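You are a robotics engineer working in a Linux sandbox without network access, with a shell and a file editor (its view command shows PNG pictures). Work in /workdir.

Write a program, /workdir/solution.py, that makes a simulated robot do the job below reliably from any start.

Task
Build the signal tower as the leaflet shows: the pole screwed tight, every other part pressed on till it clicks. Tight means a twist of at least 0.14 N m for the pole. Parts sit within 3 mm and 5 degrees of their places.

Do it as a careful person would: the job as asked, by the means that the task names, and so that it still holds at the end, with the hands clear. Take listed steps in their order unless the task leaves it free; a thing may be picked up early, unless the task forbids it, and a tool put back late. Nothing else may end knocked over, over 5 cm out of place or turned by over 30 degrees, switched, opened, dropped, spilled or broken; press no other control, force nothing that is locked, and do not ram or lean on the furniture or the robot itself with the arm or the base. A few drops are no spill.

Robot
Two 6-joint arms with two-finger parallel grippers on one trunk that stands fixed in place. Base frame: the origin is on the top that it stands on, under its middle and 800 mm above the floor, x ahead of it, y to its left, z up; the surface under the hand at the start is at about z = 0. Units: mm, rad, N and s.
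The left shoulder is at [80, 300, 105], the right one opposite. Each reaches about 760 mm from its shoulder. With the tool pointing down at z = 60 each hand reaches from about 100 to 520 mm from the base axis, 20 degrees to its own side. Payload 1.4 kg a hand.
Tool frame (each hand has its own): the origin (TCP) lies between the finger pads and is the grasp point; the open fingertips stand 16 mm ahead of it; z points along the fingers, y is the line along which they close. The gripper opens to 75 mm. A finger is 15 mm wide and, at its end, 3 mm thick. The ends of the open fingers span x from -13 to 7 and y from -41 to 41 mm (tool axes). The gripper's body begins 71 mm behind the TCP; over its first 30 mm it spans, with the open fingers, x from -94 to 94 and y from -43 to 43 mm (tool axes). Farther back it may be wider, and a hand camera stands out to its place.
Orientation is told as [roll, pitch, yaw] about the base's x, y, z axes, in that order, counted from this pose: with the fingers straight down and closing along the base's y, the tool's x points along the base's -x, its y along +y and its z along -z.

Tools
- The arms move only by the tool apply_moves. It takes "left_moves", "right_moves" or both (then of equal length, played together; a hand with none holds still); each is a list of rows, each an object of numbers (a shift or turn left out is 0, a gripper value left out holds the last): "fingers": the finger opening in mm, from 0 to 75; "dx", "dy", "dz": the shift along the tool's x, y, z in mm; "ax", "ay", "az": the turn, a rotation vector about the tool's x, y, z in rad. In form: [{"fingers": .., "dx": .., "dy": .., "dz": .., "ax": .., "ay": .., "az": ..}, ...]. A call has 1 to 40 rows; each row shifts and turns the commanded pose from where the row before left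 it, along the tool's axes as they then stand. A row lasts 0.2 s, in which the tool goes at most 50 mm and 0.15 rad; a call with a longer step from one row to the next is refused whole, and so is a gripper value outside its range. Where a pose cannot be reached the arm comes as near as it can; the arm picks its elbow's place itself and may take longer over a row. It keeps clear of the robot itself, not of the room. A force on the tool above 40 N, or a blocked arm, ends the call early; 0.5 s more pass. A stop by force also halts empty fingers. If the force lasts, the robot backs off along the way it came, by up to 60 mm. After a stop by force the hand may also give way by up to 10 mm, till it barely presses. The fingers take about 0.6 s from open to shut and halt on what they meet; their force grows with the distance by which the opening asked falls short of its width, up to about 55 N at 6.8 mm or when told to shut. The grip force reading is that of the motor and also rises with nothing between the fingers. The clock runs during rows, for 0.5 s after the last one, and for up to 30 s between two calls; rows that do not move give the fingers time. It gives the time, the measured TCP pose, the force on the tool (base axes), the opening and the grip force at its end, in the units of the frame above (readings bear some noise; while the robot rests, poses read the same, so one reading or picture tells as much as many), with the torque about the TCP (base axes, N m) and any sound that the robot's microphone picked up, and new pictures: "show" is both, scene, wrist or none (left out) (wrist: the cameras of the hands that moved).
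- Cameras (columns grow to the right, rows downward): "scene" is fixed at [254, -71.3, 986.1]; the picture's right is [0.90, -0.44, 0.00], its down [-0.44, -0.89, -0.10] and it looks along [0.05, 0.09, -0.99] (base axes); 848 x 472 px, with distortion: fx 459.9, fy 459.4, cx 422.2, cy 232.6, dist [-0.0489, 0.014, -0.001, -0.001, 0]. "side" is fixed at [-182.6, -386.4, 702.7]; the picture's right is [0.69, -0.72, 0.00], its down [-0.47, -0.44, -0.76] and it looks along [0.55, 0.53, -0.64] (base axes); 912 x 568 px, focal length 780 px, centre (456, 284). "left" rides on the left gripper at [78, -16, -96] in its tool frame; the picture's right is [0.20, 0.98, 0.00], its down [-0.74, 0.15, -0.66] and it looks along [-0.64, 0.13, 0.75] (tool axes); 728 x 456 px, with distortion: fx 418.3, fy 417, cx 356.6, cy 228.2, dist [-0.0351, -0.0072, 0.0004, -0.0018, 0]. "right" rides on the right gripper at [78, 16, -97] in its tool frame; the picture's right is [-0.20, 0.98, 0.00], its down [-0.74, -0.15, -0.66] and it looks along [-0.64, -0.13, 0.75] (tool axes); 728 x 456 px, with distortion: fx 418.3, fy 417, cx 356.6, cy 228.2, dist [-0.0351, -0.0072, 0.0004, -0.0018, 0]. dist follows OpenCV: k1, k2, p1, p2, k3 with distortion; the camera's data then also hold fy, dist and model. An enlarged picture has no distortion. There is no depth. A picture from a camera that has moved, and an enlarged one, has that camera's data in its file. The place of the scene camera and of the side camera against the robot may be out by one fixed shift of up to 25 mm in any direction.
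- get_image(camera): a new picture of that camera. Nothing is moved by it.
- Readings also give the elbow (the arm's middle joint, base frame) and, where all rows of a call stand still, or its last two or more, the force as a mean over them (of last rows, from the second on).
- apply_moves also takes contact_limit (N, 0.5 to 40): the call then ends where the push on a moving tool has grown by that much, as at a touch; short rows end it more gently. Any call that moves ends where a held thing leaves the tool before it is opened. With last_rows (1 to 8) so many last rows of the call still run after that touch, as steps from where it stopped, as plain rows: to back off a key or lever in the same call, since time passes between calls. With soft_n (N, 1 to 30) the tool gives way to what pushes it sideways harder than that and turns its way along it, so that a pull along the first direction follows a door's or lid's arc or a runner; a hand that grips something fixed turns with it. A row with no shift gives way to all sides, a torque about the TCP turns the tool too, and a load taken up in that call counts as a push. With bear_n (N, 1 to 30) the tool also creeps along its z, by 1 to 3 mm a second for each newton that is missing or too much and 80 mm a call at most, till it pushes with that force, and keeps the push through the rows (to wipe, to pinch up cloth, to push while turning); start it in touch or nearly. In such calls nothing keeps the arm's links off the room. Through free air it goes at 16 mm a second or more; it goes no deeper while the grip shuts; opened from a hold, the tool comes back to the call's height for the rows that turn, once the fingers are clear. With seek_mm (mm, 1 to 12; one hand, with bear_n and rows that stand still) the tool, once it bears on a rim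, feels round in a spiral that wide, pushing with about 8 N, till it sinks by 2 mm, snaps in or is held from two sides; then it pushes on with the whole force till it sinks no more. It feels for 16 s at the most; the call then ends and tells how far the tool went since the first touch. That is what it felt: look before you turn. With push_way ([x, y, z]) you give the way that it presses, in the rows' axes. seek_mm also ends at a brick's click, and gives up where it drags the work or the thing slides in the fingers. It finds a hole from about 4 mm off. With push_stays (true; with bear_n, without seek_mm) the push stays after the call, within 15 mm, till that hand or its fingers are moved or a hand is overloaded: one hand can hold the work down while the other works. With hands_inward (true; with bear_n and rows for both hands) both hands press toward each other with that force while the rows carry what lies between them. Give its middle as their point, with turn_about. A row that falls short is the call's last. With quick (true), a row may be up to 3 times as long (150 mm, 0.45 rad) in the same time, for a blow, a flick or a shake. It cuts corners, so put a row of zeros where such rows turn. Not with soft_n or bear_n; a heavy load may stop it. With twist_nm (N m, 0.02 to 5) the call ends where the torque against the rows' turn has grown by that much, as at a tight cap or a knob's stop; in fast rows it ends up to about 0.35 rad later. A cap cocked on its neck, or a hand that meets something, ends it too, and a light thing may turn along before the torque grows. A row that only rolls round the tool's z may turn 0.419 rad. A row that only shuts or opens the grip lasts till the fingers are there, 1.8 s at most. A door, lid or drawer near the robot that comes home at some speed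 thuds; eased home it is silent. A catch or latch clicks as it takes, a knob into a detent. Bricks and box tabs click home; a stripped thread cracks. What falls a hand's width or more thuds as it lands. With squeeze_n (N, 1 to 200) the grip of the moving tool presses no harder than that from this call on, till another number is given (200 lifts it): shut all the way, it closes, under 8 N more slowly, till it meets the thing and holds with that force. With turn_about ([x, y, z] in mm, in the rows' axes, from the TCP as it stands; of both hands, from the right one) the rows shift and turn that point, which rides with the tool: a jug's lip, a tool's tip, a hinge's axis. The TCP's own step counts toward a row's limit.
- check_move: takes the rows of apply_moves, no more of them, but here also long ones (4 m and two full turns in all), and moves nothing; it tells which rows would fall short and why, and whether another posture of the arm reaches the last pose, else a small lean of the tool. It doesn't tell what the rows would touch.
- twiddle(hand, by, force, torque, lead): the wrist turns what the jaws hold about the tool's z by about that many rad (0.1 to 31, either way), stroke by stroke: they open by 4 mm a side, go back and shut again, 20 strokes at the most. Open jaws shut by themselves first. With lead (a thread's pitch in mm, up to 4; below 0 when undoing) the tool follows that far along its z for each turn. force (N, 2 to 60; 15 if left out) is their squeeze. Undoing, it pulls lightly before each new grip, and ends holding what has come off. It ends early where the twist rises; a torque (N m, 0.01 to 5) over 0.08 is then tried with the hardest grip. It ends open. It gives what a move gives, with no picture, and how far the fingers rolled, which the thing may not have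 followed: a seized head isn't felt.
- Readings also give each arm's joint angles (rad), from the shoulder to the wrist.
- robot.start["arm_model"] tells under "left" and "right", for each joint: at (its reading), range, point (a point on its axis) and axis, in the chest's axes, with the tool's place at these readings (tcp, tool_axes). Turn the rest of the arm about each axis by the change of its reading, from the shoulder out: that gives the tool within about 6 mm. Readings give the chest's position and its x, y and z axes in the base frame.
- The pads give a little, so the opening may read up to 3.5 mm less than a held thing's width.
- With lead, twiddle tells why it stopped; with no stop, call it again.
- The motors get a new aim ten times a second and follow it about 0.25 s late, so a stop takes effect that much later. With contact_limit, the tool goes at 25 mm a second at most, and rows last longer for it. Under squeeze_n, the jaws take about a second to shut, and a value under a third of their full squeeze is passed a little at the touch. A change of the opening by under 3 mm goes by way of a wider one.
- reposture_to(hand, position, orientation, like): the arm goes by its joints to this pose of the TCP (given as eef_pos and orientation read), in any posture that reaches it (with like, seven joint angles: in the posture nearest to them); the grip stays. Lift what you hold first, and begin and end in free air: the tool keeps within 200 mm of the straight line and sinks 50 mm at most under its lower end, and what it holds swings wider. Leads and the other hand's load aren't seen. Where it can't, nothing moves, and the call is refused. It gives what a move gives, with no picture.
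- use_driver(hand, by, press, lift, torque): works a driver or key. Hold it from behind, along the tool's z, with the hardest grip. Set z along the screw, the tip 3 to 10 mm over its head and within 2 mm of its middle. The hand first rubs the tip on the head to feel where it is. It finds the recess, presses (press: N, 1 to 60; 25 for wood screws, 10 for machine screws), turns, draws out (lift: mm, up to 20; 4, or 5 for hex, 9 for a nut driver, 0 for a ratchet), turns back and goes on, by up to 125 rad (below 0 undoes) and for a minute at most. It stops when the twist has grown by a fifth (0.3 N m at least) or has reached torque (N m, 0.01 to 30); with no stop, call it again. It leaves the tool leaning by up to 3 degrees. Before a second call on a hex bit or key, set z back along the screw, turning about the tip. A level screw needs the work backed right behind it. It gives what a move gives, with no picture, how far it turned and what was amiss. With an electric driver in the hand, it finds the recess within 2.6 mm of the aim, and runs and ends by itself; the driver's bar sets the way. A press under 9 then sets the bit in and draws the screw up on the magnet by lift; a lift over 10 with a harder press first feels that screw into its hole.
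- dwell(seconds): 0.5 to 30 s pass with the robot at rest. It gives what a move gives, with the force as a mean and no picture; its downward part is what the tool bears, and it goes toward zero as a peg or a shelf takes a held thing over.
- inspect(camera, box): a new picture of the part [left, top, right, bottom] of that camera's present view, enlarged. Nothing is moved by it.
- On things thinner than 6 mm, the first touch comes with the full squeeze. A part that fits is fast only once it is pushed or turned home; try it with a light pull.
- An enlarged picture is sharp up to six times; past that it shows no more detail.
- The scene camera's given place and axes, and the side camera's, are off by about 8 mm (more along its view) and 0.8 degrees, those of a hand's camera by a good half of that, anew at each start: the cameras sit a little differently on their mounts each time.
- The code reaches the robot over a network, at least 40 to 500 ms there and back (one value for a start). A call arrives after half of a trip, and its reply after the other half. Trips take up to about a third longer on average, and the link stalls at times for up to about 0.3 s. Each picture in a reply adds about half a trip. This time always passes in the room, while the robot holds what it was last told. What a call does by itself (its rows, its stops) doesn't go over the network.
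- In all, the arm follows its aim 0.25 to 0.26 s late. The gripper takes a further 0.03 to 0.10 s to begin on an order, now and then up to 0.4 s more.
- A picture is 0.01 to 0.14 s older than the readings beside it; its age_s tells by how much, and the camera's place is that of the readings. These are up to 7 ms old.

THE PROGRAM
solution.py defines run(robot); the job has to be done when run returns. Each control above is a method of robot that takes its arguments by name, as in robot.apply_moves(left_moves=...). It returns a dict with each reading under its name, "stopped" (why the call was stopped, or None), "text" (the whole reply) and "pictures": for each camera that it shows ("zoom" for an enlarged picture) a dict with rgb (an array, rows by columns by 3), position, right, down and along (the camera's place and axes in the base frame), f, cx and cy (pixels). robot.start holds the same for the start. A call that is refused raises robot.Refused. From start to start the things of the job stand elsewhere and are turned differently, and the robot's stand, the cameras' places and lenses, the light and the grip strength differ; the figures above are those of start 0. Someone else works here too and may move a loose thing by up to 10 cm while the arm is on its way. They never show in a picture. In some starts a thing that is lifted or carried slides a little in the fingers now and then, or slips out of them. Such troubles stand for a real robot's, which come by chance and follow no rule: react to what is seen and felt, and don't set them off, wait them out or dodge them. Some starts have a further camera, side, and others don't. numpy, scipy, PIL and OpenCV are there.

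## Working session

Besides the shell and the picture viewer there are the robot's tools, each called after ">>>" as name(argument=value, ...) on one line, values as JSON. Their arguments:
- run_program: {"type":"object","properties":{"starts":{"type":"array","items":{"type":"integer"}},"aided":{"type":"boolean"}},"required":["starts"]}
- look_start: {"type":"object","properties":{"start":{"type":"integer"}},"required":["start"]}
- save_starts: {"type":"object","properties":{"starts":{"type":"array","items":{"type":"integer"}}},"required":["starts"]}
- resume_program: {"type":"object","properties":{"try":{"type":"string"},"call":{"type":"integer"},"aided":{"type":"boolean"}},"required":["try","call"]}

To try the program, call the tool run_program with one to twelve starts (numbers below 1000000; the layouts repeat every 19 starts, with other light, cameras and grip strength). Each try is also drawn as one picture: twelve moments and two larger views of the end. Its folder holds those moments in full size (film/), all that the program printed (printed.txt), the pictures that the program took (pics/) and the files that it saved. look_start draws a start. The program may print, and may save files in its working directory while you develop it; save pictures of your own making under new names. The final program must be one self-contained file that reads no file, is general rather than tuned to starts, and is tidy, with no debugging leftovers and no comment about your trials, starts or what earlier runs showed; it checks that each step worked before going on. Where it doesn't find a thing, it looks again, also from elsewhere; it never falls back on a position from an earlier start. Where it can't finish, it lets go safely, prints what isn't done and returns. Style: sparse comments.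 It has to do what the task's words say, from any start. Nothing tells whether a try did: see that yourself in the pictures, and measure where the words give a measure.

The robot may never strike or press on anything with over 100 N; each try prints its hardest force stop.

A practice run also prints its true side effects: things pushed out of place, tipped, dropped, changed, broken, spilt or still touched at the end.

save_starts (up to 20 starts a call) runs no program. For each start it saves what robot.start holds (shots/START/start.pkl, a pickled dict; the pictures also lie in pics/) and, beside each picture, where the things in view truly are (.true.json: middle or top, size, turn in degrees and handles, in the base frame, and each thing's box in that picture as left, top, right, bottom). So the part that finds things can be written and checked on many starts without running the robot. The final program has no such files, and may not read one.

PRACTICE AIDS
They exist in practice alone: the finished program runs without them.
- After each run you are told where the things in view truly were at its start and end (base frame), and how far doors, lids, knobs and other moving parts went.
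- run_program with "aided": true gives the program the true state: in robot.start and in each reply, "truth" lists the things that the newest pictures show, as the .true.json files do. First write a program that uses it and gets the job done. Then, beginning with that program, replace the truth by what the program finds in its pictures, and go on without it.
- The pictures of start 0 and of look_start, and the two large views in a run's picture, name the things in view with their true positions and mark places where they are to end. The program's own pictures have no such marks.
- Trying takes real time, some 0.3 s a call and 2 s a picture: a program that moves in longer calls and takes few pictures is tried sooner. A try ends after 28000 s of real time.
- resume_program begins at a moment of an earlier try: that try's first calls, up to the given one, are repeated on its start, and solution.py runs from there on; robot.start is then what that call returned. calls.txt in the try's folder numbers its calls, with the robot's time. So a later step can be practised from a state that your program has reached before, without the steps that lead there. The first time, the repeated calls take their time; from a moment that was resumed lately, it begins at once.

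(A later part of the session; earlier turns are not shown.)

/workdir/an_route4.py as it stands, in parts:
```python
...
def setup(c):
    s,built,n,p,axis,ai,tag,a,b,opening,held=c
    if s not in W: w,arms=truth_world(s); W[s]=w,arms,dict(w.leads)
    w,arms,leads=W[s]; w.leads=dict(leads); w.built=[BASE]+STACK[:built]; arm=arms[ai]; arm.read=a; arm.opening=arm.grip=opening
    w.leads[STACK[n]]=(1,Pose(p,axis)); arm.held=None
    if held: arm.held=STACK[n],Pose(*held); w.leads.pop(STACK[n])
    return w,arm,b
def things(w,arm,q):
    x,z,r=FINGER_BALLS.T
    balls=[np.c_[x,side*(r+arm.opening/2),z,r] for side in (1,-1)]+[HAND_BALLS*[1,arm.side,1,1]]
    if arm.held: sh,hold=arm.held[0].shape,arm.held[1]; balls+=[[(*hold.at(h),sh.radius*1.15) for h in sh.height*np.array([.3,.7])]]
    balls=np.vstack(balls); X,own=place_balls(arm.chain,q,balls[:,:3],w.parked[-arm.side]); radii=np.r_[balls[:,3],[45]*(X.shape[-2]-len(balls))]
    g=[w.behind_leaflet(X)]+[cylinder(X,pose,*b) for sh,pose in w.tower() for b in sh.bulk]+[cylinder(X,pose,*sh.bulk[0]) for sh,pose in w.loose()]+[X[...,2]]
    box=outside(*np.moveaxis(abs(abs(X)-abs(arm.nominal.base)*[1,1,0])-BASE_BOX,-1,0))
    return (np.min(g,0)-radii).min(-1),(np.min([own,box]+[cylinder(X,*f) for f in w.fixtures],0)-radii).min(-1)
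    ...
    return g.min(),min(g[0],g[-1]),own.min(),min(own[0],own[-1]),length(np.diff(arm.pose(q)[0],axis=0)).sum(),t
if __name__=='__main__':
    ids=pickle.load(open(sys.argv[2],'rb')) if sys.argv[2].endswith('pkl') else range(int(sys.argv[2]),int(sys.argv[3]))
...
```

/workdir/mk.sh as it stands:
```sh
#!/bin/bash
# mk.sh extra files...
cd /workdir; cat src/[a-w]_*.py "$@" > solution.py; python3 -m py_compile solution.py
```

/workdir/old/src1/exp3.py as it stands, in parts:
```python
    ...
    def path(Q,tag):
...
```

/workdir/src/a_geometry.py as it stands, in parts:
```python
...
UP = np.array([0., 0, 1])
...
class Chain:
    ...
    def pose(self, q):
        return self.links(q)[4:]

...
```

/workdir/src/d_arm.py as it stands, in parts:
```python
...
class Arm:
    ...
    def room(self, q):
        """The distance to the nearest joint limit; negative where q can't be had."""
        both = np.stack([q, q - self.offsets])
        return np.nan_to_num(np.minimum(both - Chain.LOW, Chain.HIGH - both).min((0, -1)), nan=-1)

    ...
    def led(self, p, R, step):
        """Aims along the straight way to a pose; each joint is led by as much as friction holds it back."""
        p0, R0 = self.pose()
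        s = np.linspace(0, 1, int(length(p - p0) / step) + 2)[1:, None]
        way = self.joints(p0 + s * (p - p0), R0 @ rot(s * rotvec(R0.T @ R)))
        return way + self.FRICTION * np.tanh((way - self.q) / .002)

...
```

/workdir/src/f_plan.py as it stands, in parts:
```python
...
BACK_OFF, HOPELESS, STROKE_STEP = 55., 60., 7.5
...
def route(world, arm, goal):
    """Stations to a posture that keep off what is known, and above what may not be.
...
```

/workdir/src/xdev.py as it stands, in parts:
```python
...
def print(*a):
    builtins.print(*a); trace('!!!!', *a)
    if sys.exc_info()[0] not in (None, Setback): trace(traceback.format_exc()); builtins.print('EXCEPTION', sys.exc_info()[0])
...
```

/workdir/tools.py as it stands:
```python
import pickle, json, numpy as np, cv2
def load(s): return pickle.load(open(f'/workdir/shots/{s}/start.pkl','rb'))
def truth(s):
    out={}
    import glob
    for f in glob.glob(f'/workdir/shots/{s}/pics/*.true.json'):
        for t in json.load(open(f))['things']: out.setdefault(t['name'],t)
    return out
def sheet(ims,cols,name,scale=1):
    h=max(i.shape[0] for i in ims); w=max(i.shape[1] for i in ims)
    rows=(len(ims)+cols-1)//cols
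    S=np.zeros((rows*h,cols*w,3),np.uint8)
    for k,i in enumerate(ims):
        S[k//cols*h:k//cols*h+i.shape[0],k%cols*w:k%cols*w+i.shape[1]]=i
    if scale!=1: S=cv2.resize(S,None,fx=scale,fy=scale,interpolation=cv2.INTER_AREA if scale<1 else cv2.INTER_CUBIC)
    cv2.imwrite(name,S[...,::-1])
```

>>> run_program(starts=[114,117,118], aided=true)

```text
start 114: the program ran to its end; ended at 804 s after 562 calls; force stops 0; side effects: none; picture: runs/039_start114/film.png
truly, at the start (base frame, mm): tower foot middle [422.0, 96.0, 17.0], turned 156.0 degrees; pole middle [354.0, 350.0, 31.0], turned 30.0 degrees; terminal unit middle [384.0, 261.0, 31.0], turned 152.0 degrees; green plug-in lamp middle [511.0, 297.0, 16.0], turned -23.0 degrees; green lens middle [264.0, -108.0, 36.0], turned -26.0 degrees; yellow plug-in lamp middle [208.0, 257.0, 16.0], turned 136.0 degrees; yellow lens middle [288.0, -199.0, 36.0], turned 37.0 degrees; red plug-in lamp middle [300.0, 199.0, 28.0], turned -123.0 degrees; red lens middle [400.0, -50.0, 24.0], turned 45.0 degrees; top cover middle [252.0, 327.0, 21.0], turned -19.0 degrees; clear spacer middle [390.0, -295.0, 16.0], turned -90.0 degrees; clear spacer middle [390.0, -295.0, 9.0], turned -90.0 degrees; white diode module middle [390.0, -351.0, 25.0], turned -90.0 degrees; resistor module middle [363.0, -323.0, 10.0], turned 0.0 degrees; lamp board middle [360.0, 266.0, 12.0], turned -90.0 degrees; power lead middle [355.0, -250.0, 10.0]
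truly, at the end (base frame, mm): tower foot middle [422.0, 96.0, 17.0], turned 156.0 degrees; pole middle [422.0, 96.0, 54.0], turned -7.0 degrees; terminal unit middle [422.0, 96.0, 92.0], turned 122.0 degrees; green plug-in lamp middle [422.0, 96.0, 118.0], turned -56.0 degrees; green lens middle [422.0, 96.0, 130.0], turned 10.0 degrees; yellow plug-in lamp middle [422.0, 96.0, 160.0], turned 69.0 degrees; yellow lens middle [422.0, 96.0, 172.0], turned 74.0 degrees; red plug-in lamp middle [422.0, 96.0, 203.0], turned -131.0 degrees; red lens middle [422.0, 96.0, 214.0], turned 63.0 degrees; top cover middle [422.0, 96.0, 241.0], turned -10.0 degrees; fan switch module middle [251.0, 590.0, 16.0], turned -90.0 degrees; speed knob middle [251.0, 534.0, 25.0], turned to -0.0 degrees (shut 0.0, open 180.0); speed control module middle [251.0, 534.0, 10.0], turned -90.0 degrees; battery block middle [279.0, 632.0, 16.0], turned -90.0 degrees; three-stud link middle [307.0, 590.0, 16.0], turned -90.0 degrees; three-stud link middle [279.0, 506.0, 16.0], turned 0.0 degrees
truly, parts that move: speed knob turns from 0 (shut) to 180 (open) degrees: -0 at the start, -0 to -0 on the way, -0 at the end; fan switch slides from 0 (shut) to 6 (open) mm: 0 at the start, 0 to 0 on the way, 0 at the end; fan turns from 0 (shut) to 360 (open) degrees: -0 at the start, -0 to -0 on the way, -0 at the end; slide switch slides from 0 (shut) to 6 (open) mm: 0 at the start, 0 to 0 on the way, 0 at the end
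The tower is built.

start 117: the program ran to its end; ended at 891 s after 548 calls; force stops 0; side effects: none; picture: runs/039_start117/film.png
truly, at the start (base frame, mm): tower foot middle [249.0, -2.0, 17.0], turned 102.0 degrees; pole middle [429.0, 153.0, 43.0], turned 153.0 degrees; terminal unit middle [298.0, 219.0, 31.0], turned 117.0 degrees; green plug-in lamp middle [239.0, 187.0, 28.0], turned 94.0 degrees; green lens middle [404.0, -90.0, 24.0], turned 127.0 degrees; yellow plug-in lamp middle [402.0, 271.0, 28.0], turned 40.0 degrees; yellow lens middle [429.0, 1.0, 24.0], turned 167.0 degrees; red plug-in lamp middle [281.0, 306.0, 8.0], turned 11.0 degrees; red lens middle [349.0, -221.0, 36.0], turned 20.0 degrees; top cover middle [325.0, 135.0, 21.0], turned 35.0 degrees; two-stud link middle [415.0, -340.0, 8.0], turned -34.0 degrees; two-stud link middle [442.0, -321.0, 7.0], turned 10.0 degrees; clear spacer middle [340.0, -345.0, 16.0], turned -90.0 degrees; clear spacer middle [340.0, -345.0, 9.0], turned -90.0 degrees; power lead middle [305.0, -300.0, 10.0]; two-stud link middle [433.0, -385.0, 8.0], turned 178.0 degrees
truly, at the end (base frame, mm): tower foot middle [250.0, -2.0, 17.0], turned 102.0 degrees; pole middle [250.0, -2.0, 54.0], turned 112.0 degrees; terminal unit middle [250.0, -2.0, 92.0], turned 85.0 degrees; green plug-in lamp middle [250.0, -2.0, 118.0], turned 76.0 degrees; green lens middle [250.0, -2.0, 130.0], turned 128.0 degrees; yellow plug-in lamp middle [250.0, -2.0, 160.0], turned -7.0 degrees; yellow lens middle [250.0, -2.0, 172.0], turned 153.0 degrees; red plug-in lamp middle [250.0, -2.0, 203.0], turned -122.0 degrees; red lens middle [250.0, -2.0, 214.0], turned 57.0 degrees;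 top cover middle [250.0, -2.0, 241.0], turned 0.0 degrees; fan switch middle [201.0, 543.0, 24.0], slid to 0.0 (shut 0.0, open 6.0); fan switch module middle [201.0, 540.0, 16.0], turned -90.0 degrees; battery block middle [229.0, 582.0, 16.0], turned -90.0 degrees; speed knob middle [201.0, 484.0, 25.0], turned to -0.0 degrees (shut 0.0, open 180.0); speed control module middle [201.0, 484.0, 10.0], turned -90.0 degrees; three-stud link middle [257.0, 540.0, 16.0], turned -90.0 degrees
truly, parts that move: speed knob turns from 0 (shut) to 180 (open) degrees: -0 at the start, -0 to -0 on the way, -0 at the end; fan turns from 0 (shut) to 360 (open) degrees: -0 at the start, -0 to -0 on the way, -0 at the end; fan switch slides from 0 (shut) to 6 (open) mm: 0 at the start, 0 to 0 on the way, 0 at the end; slide switch slides from 0 (shut) to 6 (open) mm: 0 at the start, 0 to 0 on the way, 0 at the end; push button slides from 0 (shut) to 2 (open) mm: -0 at the start, -0 to -0 on the way, -0 at the end
The tower is built.

start 118: the program ran to its end; ended at 969 s after 582 calls; force stops 0; side effects: none; picture: runs/039_start118/film.png
truly, at the start (base frame, mm): tower foot middle [359.0, 126.0, 17.0], turned -92.0 degrees; pole middle [471.0, 196.0, 13.0], turned -178.0 degrees; terminal unit middle [229.0, 377.0, 31.0], turned 115.0 degrees; green plug-in lamp middle [247.0, 232.0, 16.0], turned 79.0 degrees; green lens middle [481.0, 83.0, 24.0], turned -144.0 degrees; yellow plug-in lamp middle [468.0, 321.0, 28.0], turned -54.0 degrees; yellow lens middle [215.0, 74.0, 24.0], turned 25.0 degrees; red plug-in lamp middle [478.0, 375.0, 28.0], turned -166.0 degrees; red lens middle [436.0, 0.0, 30.0], turned -21.0 degrees; top cover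 middle [270.0, 286.0, 21.0], turned -90.0 degrees; white diode module middle [390.0, -301.0, 25.0], turned -90.0 degrees; two-stud link middle [390.0, -343.0, 16.0], turned -90.0 degrees; clear spacer middle [390.0, -245.0, 16.0], turned -90.0 degrees; resistor module middle [363.0, -273.0, 10.0], turned 0.0 degrees; lamp board middle [360.0, 316.0, 12.0], turned -90.0 degrees; clear spacer middle [390.0, -245.0, 9.0], turned -90.0 degrees
truly, at the end (base frame, mm): tower foot middle [358.0, 126.0, 17.0], turned -92.0 degrees; pole middle [358.0, 126.0, 54.0], turned 13.0 degrees; terminal unit middle [358.0, 126.0, 92.0], turned 43.0 degrees; green plug-in lamp middle [358.0, 126.0, 118.0], turned 118.0 degrees; green lens middle [358.0, 126.0, 130.0], turned 173.0 degrees; yellow plug-in lamp middle [358.0, 126.0, 160.0], turned -90.0 degrees; yellow lens middle [358.0, 126.0, 172.0], turned 55.0 degrees; red plug-in lamp middle [358.0, 126.0, 203.0], turned 154.0 degrees; red lens middle [358.0, 126.0, 214.0], turned -56.0 degrees; top cover middle [358.0, 126.0, 241.0], turned -73.0 degrees; speed knob middle [251.0, 584.0, 25.0], turned to -0.0 degrees (shut 0.0, open 180.0); fan switch module middle [251.0, 640.0, 16.0], turned -90.0 degrees; speed control module middle [251.0, 584.0, 10.0], turned -90.0 degrees; three-stud link middle [279.0, 556.0, 16.0], turned 0.0 degrees; battery block middle [279.0, 682.0, 16.0], turned -90.0 degrees; reed switch module middle [251.0, 472.0, 16.0], turned -90.0 degrees
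truly, parts that move: speed knob turns from 0 (shut) to 180 (open) degrees: -0 at the start, -0 to -0 on the way, -0 at the end; fan switch slides from 0 (shut) to 6 (open) mm: 0 at the start, 0 to 0 on the way, 0 at the end; slide switch slides from 0 (shut) to 6 (open) mm: 0 at the start, 0 to 0 on the way, 0 at the end; fan turns from 0 (shut) to 360 (open) degrees: -0 at the start, -0 to -0 on the way, -0 at the end
putting on the pole: it is not in sight
The tower is built.
```

View /workdir/runs/034_start118/film.png

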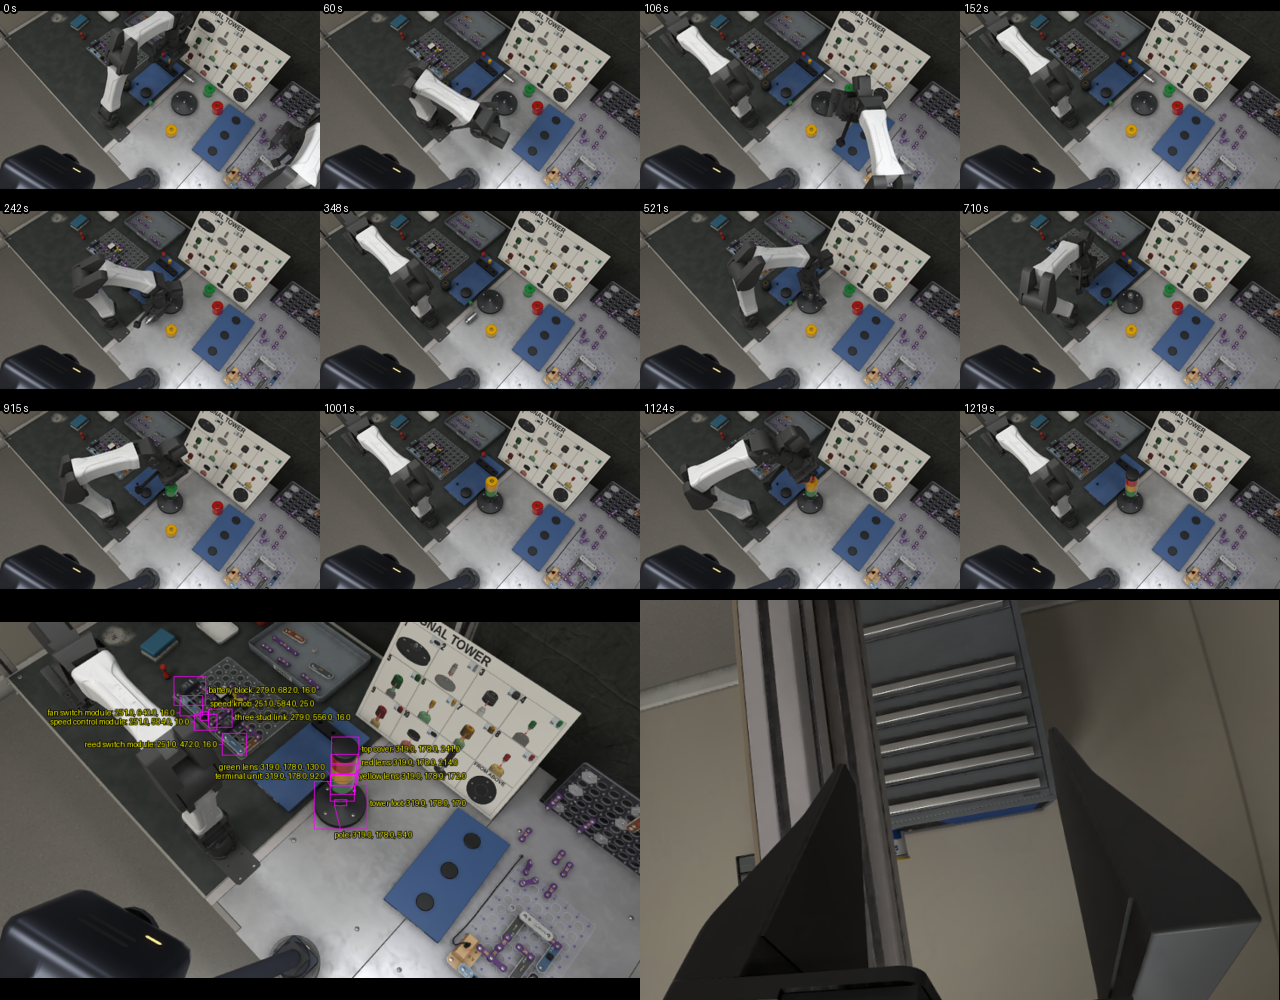

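```bash
cd /workdir && awk '$2>100 && $2<400' runs/034_start118/calls.txt | awk '{printf "%s:%s:%s ", $1,$2,substr($4,1,5)} NR%10==0{print ""}' | head -14; echo; grep -n "survey\|inspect pole\|!!!!\|plan pole\|calibrated\|pole 0\." runs/039_start118/trace.txt | head -24 | cut -c1-260; awk '$2<330' runs/034_start129/calls.txt | grep -c .
```

```text
40:100.6:apply 41:101.6:repos 42:101.8:get_i 43:102.7:inspe 44:106.3:apply 45:107.3:repos 46:107.5:get_i 47:108.7:inspe 48:112.1:apply 49:113.0:repos 
50:113.2:get_i 51:114.4:inspe 52:117.5:apply 53:118.4:repos 54:118.6:get_i 55:119.8:inspe 56:122.0:apply 57:123.0:repos 58:123.2:get_i 59:124.4:inspe 
60:130.8:apply 61:131.7:repos 62:132.0:get_i 63:133.0:inspe 64:136.9:apply 65:137.8:repos 66:138.1:get_i 67:139.2:inspe 68:150.5:apply 69:151.4:repos 
70:151.6:get_i 71:152.4:inspe 72:153.1:inspe 73:153.7:inspe 74:154.3:inspe 75:158.5:get_i 76:159.2:inspe 77:159.8:inspe 78:160.4:inspe 79:161.0:inspe 
80:170.5:apply 81:171.4:repos 82:171.6:inspe 83:186.2:apply 84:187.1:repos 85:187.3:inspe 86:215.2:check 87:217.1:apply 88:218.0:repos 89:218.2:inspe 
90:219.8:check 91:221.3:apply 92:222.5:apply 93:224.4:apply 94:226.2:apply 95:227.7:apply 96:227.9:check 97:229.6:apply 98:229.9:inspe 99:235.3:apply 
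100:236.2:repos 101:239.0:apply 102:241.5:apply 103:241.8:check 104:243.7:apply 105:246.1:apply 106:247.1:repos 107:247.3:inspe 108:260.6:apply 109:261.6:repos 
110:261.8:inspe 111:279.6:check 112:283.5:apply 113:284.4:repos 114:284.6:inspe 115:285.7:check 116:287.2:apply 117:289.1:apply 118:290.9:apply 119:292.4:apply 
120:292.6:check 121:294.4:apply 122:294.6:inspe 123:302.0:apply 124:302.9:repos 125:303.2:inspe 126:305.2:inspe 127:310.1:apply 128:310.4:check 129:312.1:apply 
130:314.4:apply 131:315.3:repos 132:315.5:inspe 133:317.3:inspe 134:324.0:apply 135:324.2:check 136:326.0:apply 137:331.4:apply 138:332.3:repos 139:334.9:apply 
140:337.4:apply 141:337.6:check 142:339.6:apply 143:346.5:apply 144:347.4:repos 145:347.6:get_i 146:348.4:inspe 147:349.0:inspe 148:349.5:inspe 149:350.1:inspe 
150:377.4:apply 151:378.3:repos 152:378.5:inspe 153:390.4:apply 154:391.3:repos 155:391.5:inspe 
1:  #1 4s l make_way<survey [ 67.8 623.8 233.8] lag [  5 -10  24 -25  -3   0] F [0.2, 1.2, -0.4] Mz -0.04 op 75.1 0.1  
2:  #3 9s r make_way<survey [  67.6 -622.6  229.9] lag [-6  1 -1 -9  6  3] F [0.2, -0.7, 0.8] Mz 0.01 op 74.8 0.1  
3:  survey view 0 12s foot [351.6 135.9   0. ] leaflet [524. 124.   0.] gain (1+0j)
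4:     foot 0.94 [352 136] 1 | pole 0.61 [460 202] 87 | terminal unit 0.63 [226 386] 0 | green lamp 0.53 [240 238] 4 | green lens 0.84 [469  92] 1 | yellow lamp 0.89 [463 331] 1 | yellow lens 0.91 [209  83] 0 | red lamp 0.80 [473 384] 3 | red lens 0.81 [424  1
34:  calibrated 0.2s foot [359.9 126.2   0. ] truth (array([359., 126.,  17.]), 0) n 14 worst 2.7
37:  #68 123s r make_way<survey [  64.5 -629.9  230.8] lag [-14 -10   9  -9  11  -4] F [0.5, -0.6, 1.1] Mz 0.0 op 74.8 0.0  
38:  survey view 29 1s foot [351.6 135.9   0. ] leaflet [524. 124.   0.] gain (1+0j)
39:     pole 0.61 [460 202] 87 | terminal unit 0.63 [226 386] 0 | green lamp 0.53 [240 238] 4 | green lens 0.84 [469  92] 1 | yellow lamp 0.89 [463 331] 1 | yellow lens 0.91 [209  83] 0 | red lamp 0.80 [473 384] 3 | red lens 0.81 [424  10] 15 | top cover 0.82 
40:  survey view 30 1s foot [359.9 126.2   0. ] leaflet [524. 124.   0.] gain (1+0j)
41:     pole 0.61 [468 192] 87 | terminal unit 0.63 [234 377] 0 | green lamp 0.53 [248 229] 4 | green lens 0.84 [478  82] 1 | yellow lamp 0.89 [471 321] 1 | yellow lens 0.91 [217  74] 0 | red lamp 0.80 [482 375] 3 | red lens 0.81 [432   1] 15 | top cover 0.82 
44:    view 31 refind pole 0.5s [ 48.6 -13.8 -14.2] turned 3.6 edges 0.28 like 0.28
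47:    view 32 refind pole 0.5s [27.9 29.8  7.6] turned 14.1 edges 0.30 like 0.30
48:  inspect pole None truth (array([443., 210.,  13.]), 90)
49:!!!! putting on the pole: it is not in sight
52:  #89 156s l make_way<survey [ 70.5 618.8 228. ] lag [  2  -3   4 -11   7  12] F [0.1, 0.6, 1.5] Mz 0.01 op 75.1 0.0  
53:  survey view 33 8s foot [359.9 126.2   0. ] leaflet [524. 124.   0.] gain (1+0j)
54:     terminal unit 0.63 [234 377] 0 | green lamp 0.53 [248 229] 4 | green lens 0.84 [478  82] 1 | yellow lamp 0.89 [471 321] 1 | yellow lens 0.91 [217  74] 0 | red lamp 0.80 [482 375] 3 | red lens 0.81 [432   1] 15 | top cover 0.82 [271 282] 25 | foot 0.94 
57:    view 34 refind pole 0.4s [  8.5  10.6 -11. ] turned 3.0 edges 0.62 like 0.62
60:    view 35 refind pole 0.6s [2.9 8.6 9.4] turned 3.9 edges 0.48 like 0.48
63:    view 36 refind pole 0.5s [-2.8 -8.5  8.9] turned 1.4 edges 0.57 like 0.57
64:  inspect pole (array([444.7, 211.1,  14.1]), 90, array([ 9. , 11.6, -5.1])) truth (array([443., 210.,  13.]), 90)
65:  plan pole 3.9s left slant -90.0 [28.  0. 10.] q [-14.  38.  76.  66.   0. -12.] pick [0.2] mount [inf] ('staging', array([295.5,  46.8,  12.3]), array([-0.5, -0.9,  0. ]))
67:    view 37 refind pole 0.4s [-0.6  0.6  0.6] turned 1.1 edges 0.47 like 0.47
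68:    view 37 refind pole 0.8s [-0.7  0.6  0.9] turned 1.3 edges 0.47 like 0.47
182
```

```bash
cd /workdir && export OMP_NUM_THREADS=1 OPENBLAS_NUM_THREADS=1 && ./mk.sh && cat > an_route6.py <<'E'
import sys; first=int(sys.argv[1]); sys.argv=['x','src']
src=open('an_route4.py').read(); exec(src[:src.index("if __name__")])
t0=time.time(); n=bad=0
for i,c in enumerate(cases):
    if i<first or c[6]!='carry': continue
    if time.time()-t0>200: break
    w,arm,b=setup(c); path=[arm.q]+route(w,arm,b)
    Q=np.vstack([np.linspace(u,v,int(abs(u-v).max()*8)+2) for u,v in zip(path,path[1:])]); arm.held=None; arm.opening=15.
    for q in Q:
        arm.read=q; p,R=arm.pose(); ways=R@np.array([[0,0,-1],[0,0,-.5],[-.5,0,-.6],[.5,0,-.6]]).T
        for shift in [*BACK_OFF*ways.T,40*UP]:
            way=arm.led(p+shift,R,12.)
            if arm.room(way).min()>-.02:
                g=things(w,arm,np.vstack([q,way]))[0]; n+=1
                if g.min()<3 and g.min()<g[0]-2: bad+=1; print(i,c[0],c[1],p.round(),shift.round(),g.round())
                break
print(n,bad)
E
(python3 an_route6.py 0 | tail -12 & python3 an_route6.py 7000 | tail -12; wait)
```

```text
8684 0 0 [ 487. -281.   49.] [-42.  27.  24.] [15. 23. 26. 17.  8. -0.]
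10222 8 1 [515. 235.  59.] [-24. -41.  27.] [15. 20. 14.  6. -1. -2.]
10560 13 7 [354. 356.  65.] [-26. -45.  19.] [ -3.   3.   3.  -6. -11.  -8.]
12905 18 8 [148. 265.  53.] [ 18. -31.  42.] [ 13.   4.  -1.  -6. -10. -13.]
12905 18 8 [143. 244.  78.] [ 18. -31.  42.] [11.  6.  3.  1. -0. -0.]
14265 5
2276 8 4 [150. 169.  49.] [ 12. -15.  52.] [-11. -16. -20. -20. -10.   1.]
2276 8 4 [153. 159.  55.] [ 14. -15.  51.] [-12. -17. -20. -16.  -6.   4.]
2276 8 4 [156. 150.  62.] [ 15. -16.  50.] [ -4.  -8. -10.  -6.   2.  11.]
3502 18 5 [146. 285.  65.] [ 21. -36.  35.] [ 25.  13.   5.  -2.  -9. -15.]
3502 18 5 [140. 264.  91.] [ 21. -36.  35.] [18.  9.  3. -2. -5. -7.]
14588 5
```

```bash
cd /workdir && ./mk.sh && rm -rf src_040 && cp -r src src_040 && awk 'length>125{print FILENAME": "FNR": "length}' solution.py; grep -n "pickle\|open(\|truth\|trace(" solution.py | grep -v "view.trace\|def trace"; diff runs/034_start114/solution.py solution.py
```

```text
1016,1017c1016,1019
<     def gap(self, X, without=None):
<         """Distance from points to the nearest obstacle other than the table."""
---
>     def fixture_gap(self, X):
>         return np.min([cylinder(X, *fixture) for fixture in self.fixtures], 0)
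> 
>     def thing_gap(self, X, without=None):
1019c1021
<         gaps = [cylinder(X, *fixture) for fixture in self.fixtures] + [self.behind_leaflet(M)]
---
>         gaps = [self.behind_leaflet(M)]
1024a1027,1030
>     def gap(self, X, without=None):
>         """Distance from points to the nearest obstacle other than the table."""
>         return np.minimum(self.fixture_gap(X), self.thing_gap(X, without))
> 
1058c1064
<     """For postures q: the gaps of the hand's, the load's and the links' balls to obstacles, and to the table.
---
>     """For postures q: the gaps of the hand's, the load's and the links' balls to the robot, to things, and to the table.
1074c1080,1081
<     return np.minimum(2 * (np.min([gap, read_gap, box], 0) - radii), world.gap(X, without) - radii), X[..., 2] - radii
---
>     own = np.minimum(2 * (np.min([gap, read_gap, box], 0) - radii), world.fixture_gap(X) - radii)
>     return np.array([own, world.thing_gap(X, without) - radii, X[..., 2] - radii])
1086c1093,1096
<     """Stations to a posture that keep off what is known, and above what may not be."""
---
>     """Stations to a posture that keep off what is known, and above what may not be.
> 
>     The robot guards itself but not the things around it, so touching those weighs far more.
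>     """
1092,1093c1102,1103
<         path = np.linspace(a, b, 18)
<         gap, low = (d.min(-1) for d in clearance(world, arm, path, max(arm.opening, arm.grip)))
---
>         path = np.linspace(a, b, 12 + int(18 * abs(b - a).max()))
>         own, gap, low = clearance(world, arm, path, max(arm.opening, arm.grip)).min(-1)
1095,1096c1105,1107
<         way = length(tip) + 6 * length(b - a)
<         return (way * (1 + (np.maximum(35 - gap, 0) / 5) ** 2 + 500 * (np.minimum(gap, low) < 2))
---
>         way = length(tip) + 108 * length(b - a) / len(path)
>         near = (np.maximum(35 - own, 0) / 5) ** 2 + (np.maximum(35 - gap, 0) / 5) ** 3
>         return (way * (1 + near + 500 * (own < 2) + 20000 * (np.minimum(gap, low) < 2))
1114c1125
<     gaps, heights = clearance(world, arm, q, 75.)
---
>     own, gap, low = clearance(world, arm, q, 75.).min(-1)
1116c1127
<     fine = (gaps.min(-1) > 25) & (heights.min(-1) > CLUTTER_TOP - 10) & (world.gap(ray, without).min(-1) > 12)
---
>     fine = (np.minimum(own, gap) > 25) & (low > CLUTTER_TOP - 10) & (world.gap(ray, without).min(-1) > 12)
1135c1146
<     gaps = np.min(clearance(world, arm, postures[fine], arm.opening if arm.held else arm.grip), (0, 2))
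---
>     gaps = clearance(world, arm, postures[fine], arm.opening if arm.held else arm.grip).min((0, 2))
1189,1190c1200,1201
<     gaps, heights = clearance(world, arm, q[:, fine], np.ravel(wide(part, holds))[np.nonzero(fine)[0]], part)
<     gaps = np.minimum(gaps, heights - floor)
---
>     own, gaps, heights = clearance(world, arm, q[:, fine], np.ravel(wide(part, holds))[np.nonzero(fine)[0]], part)
>     gaps = np.min([own, gaps, heights - floor], 0)
```

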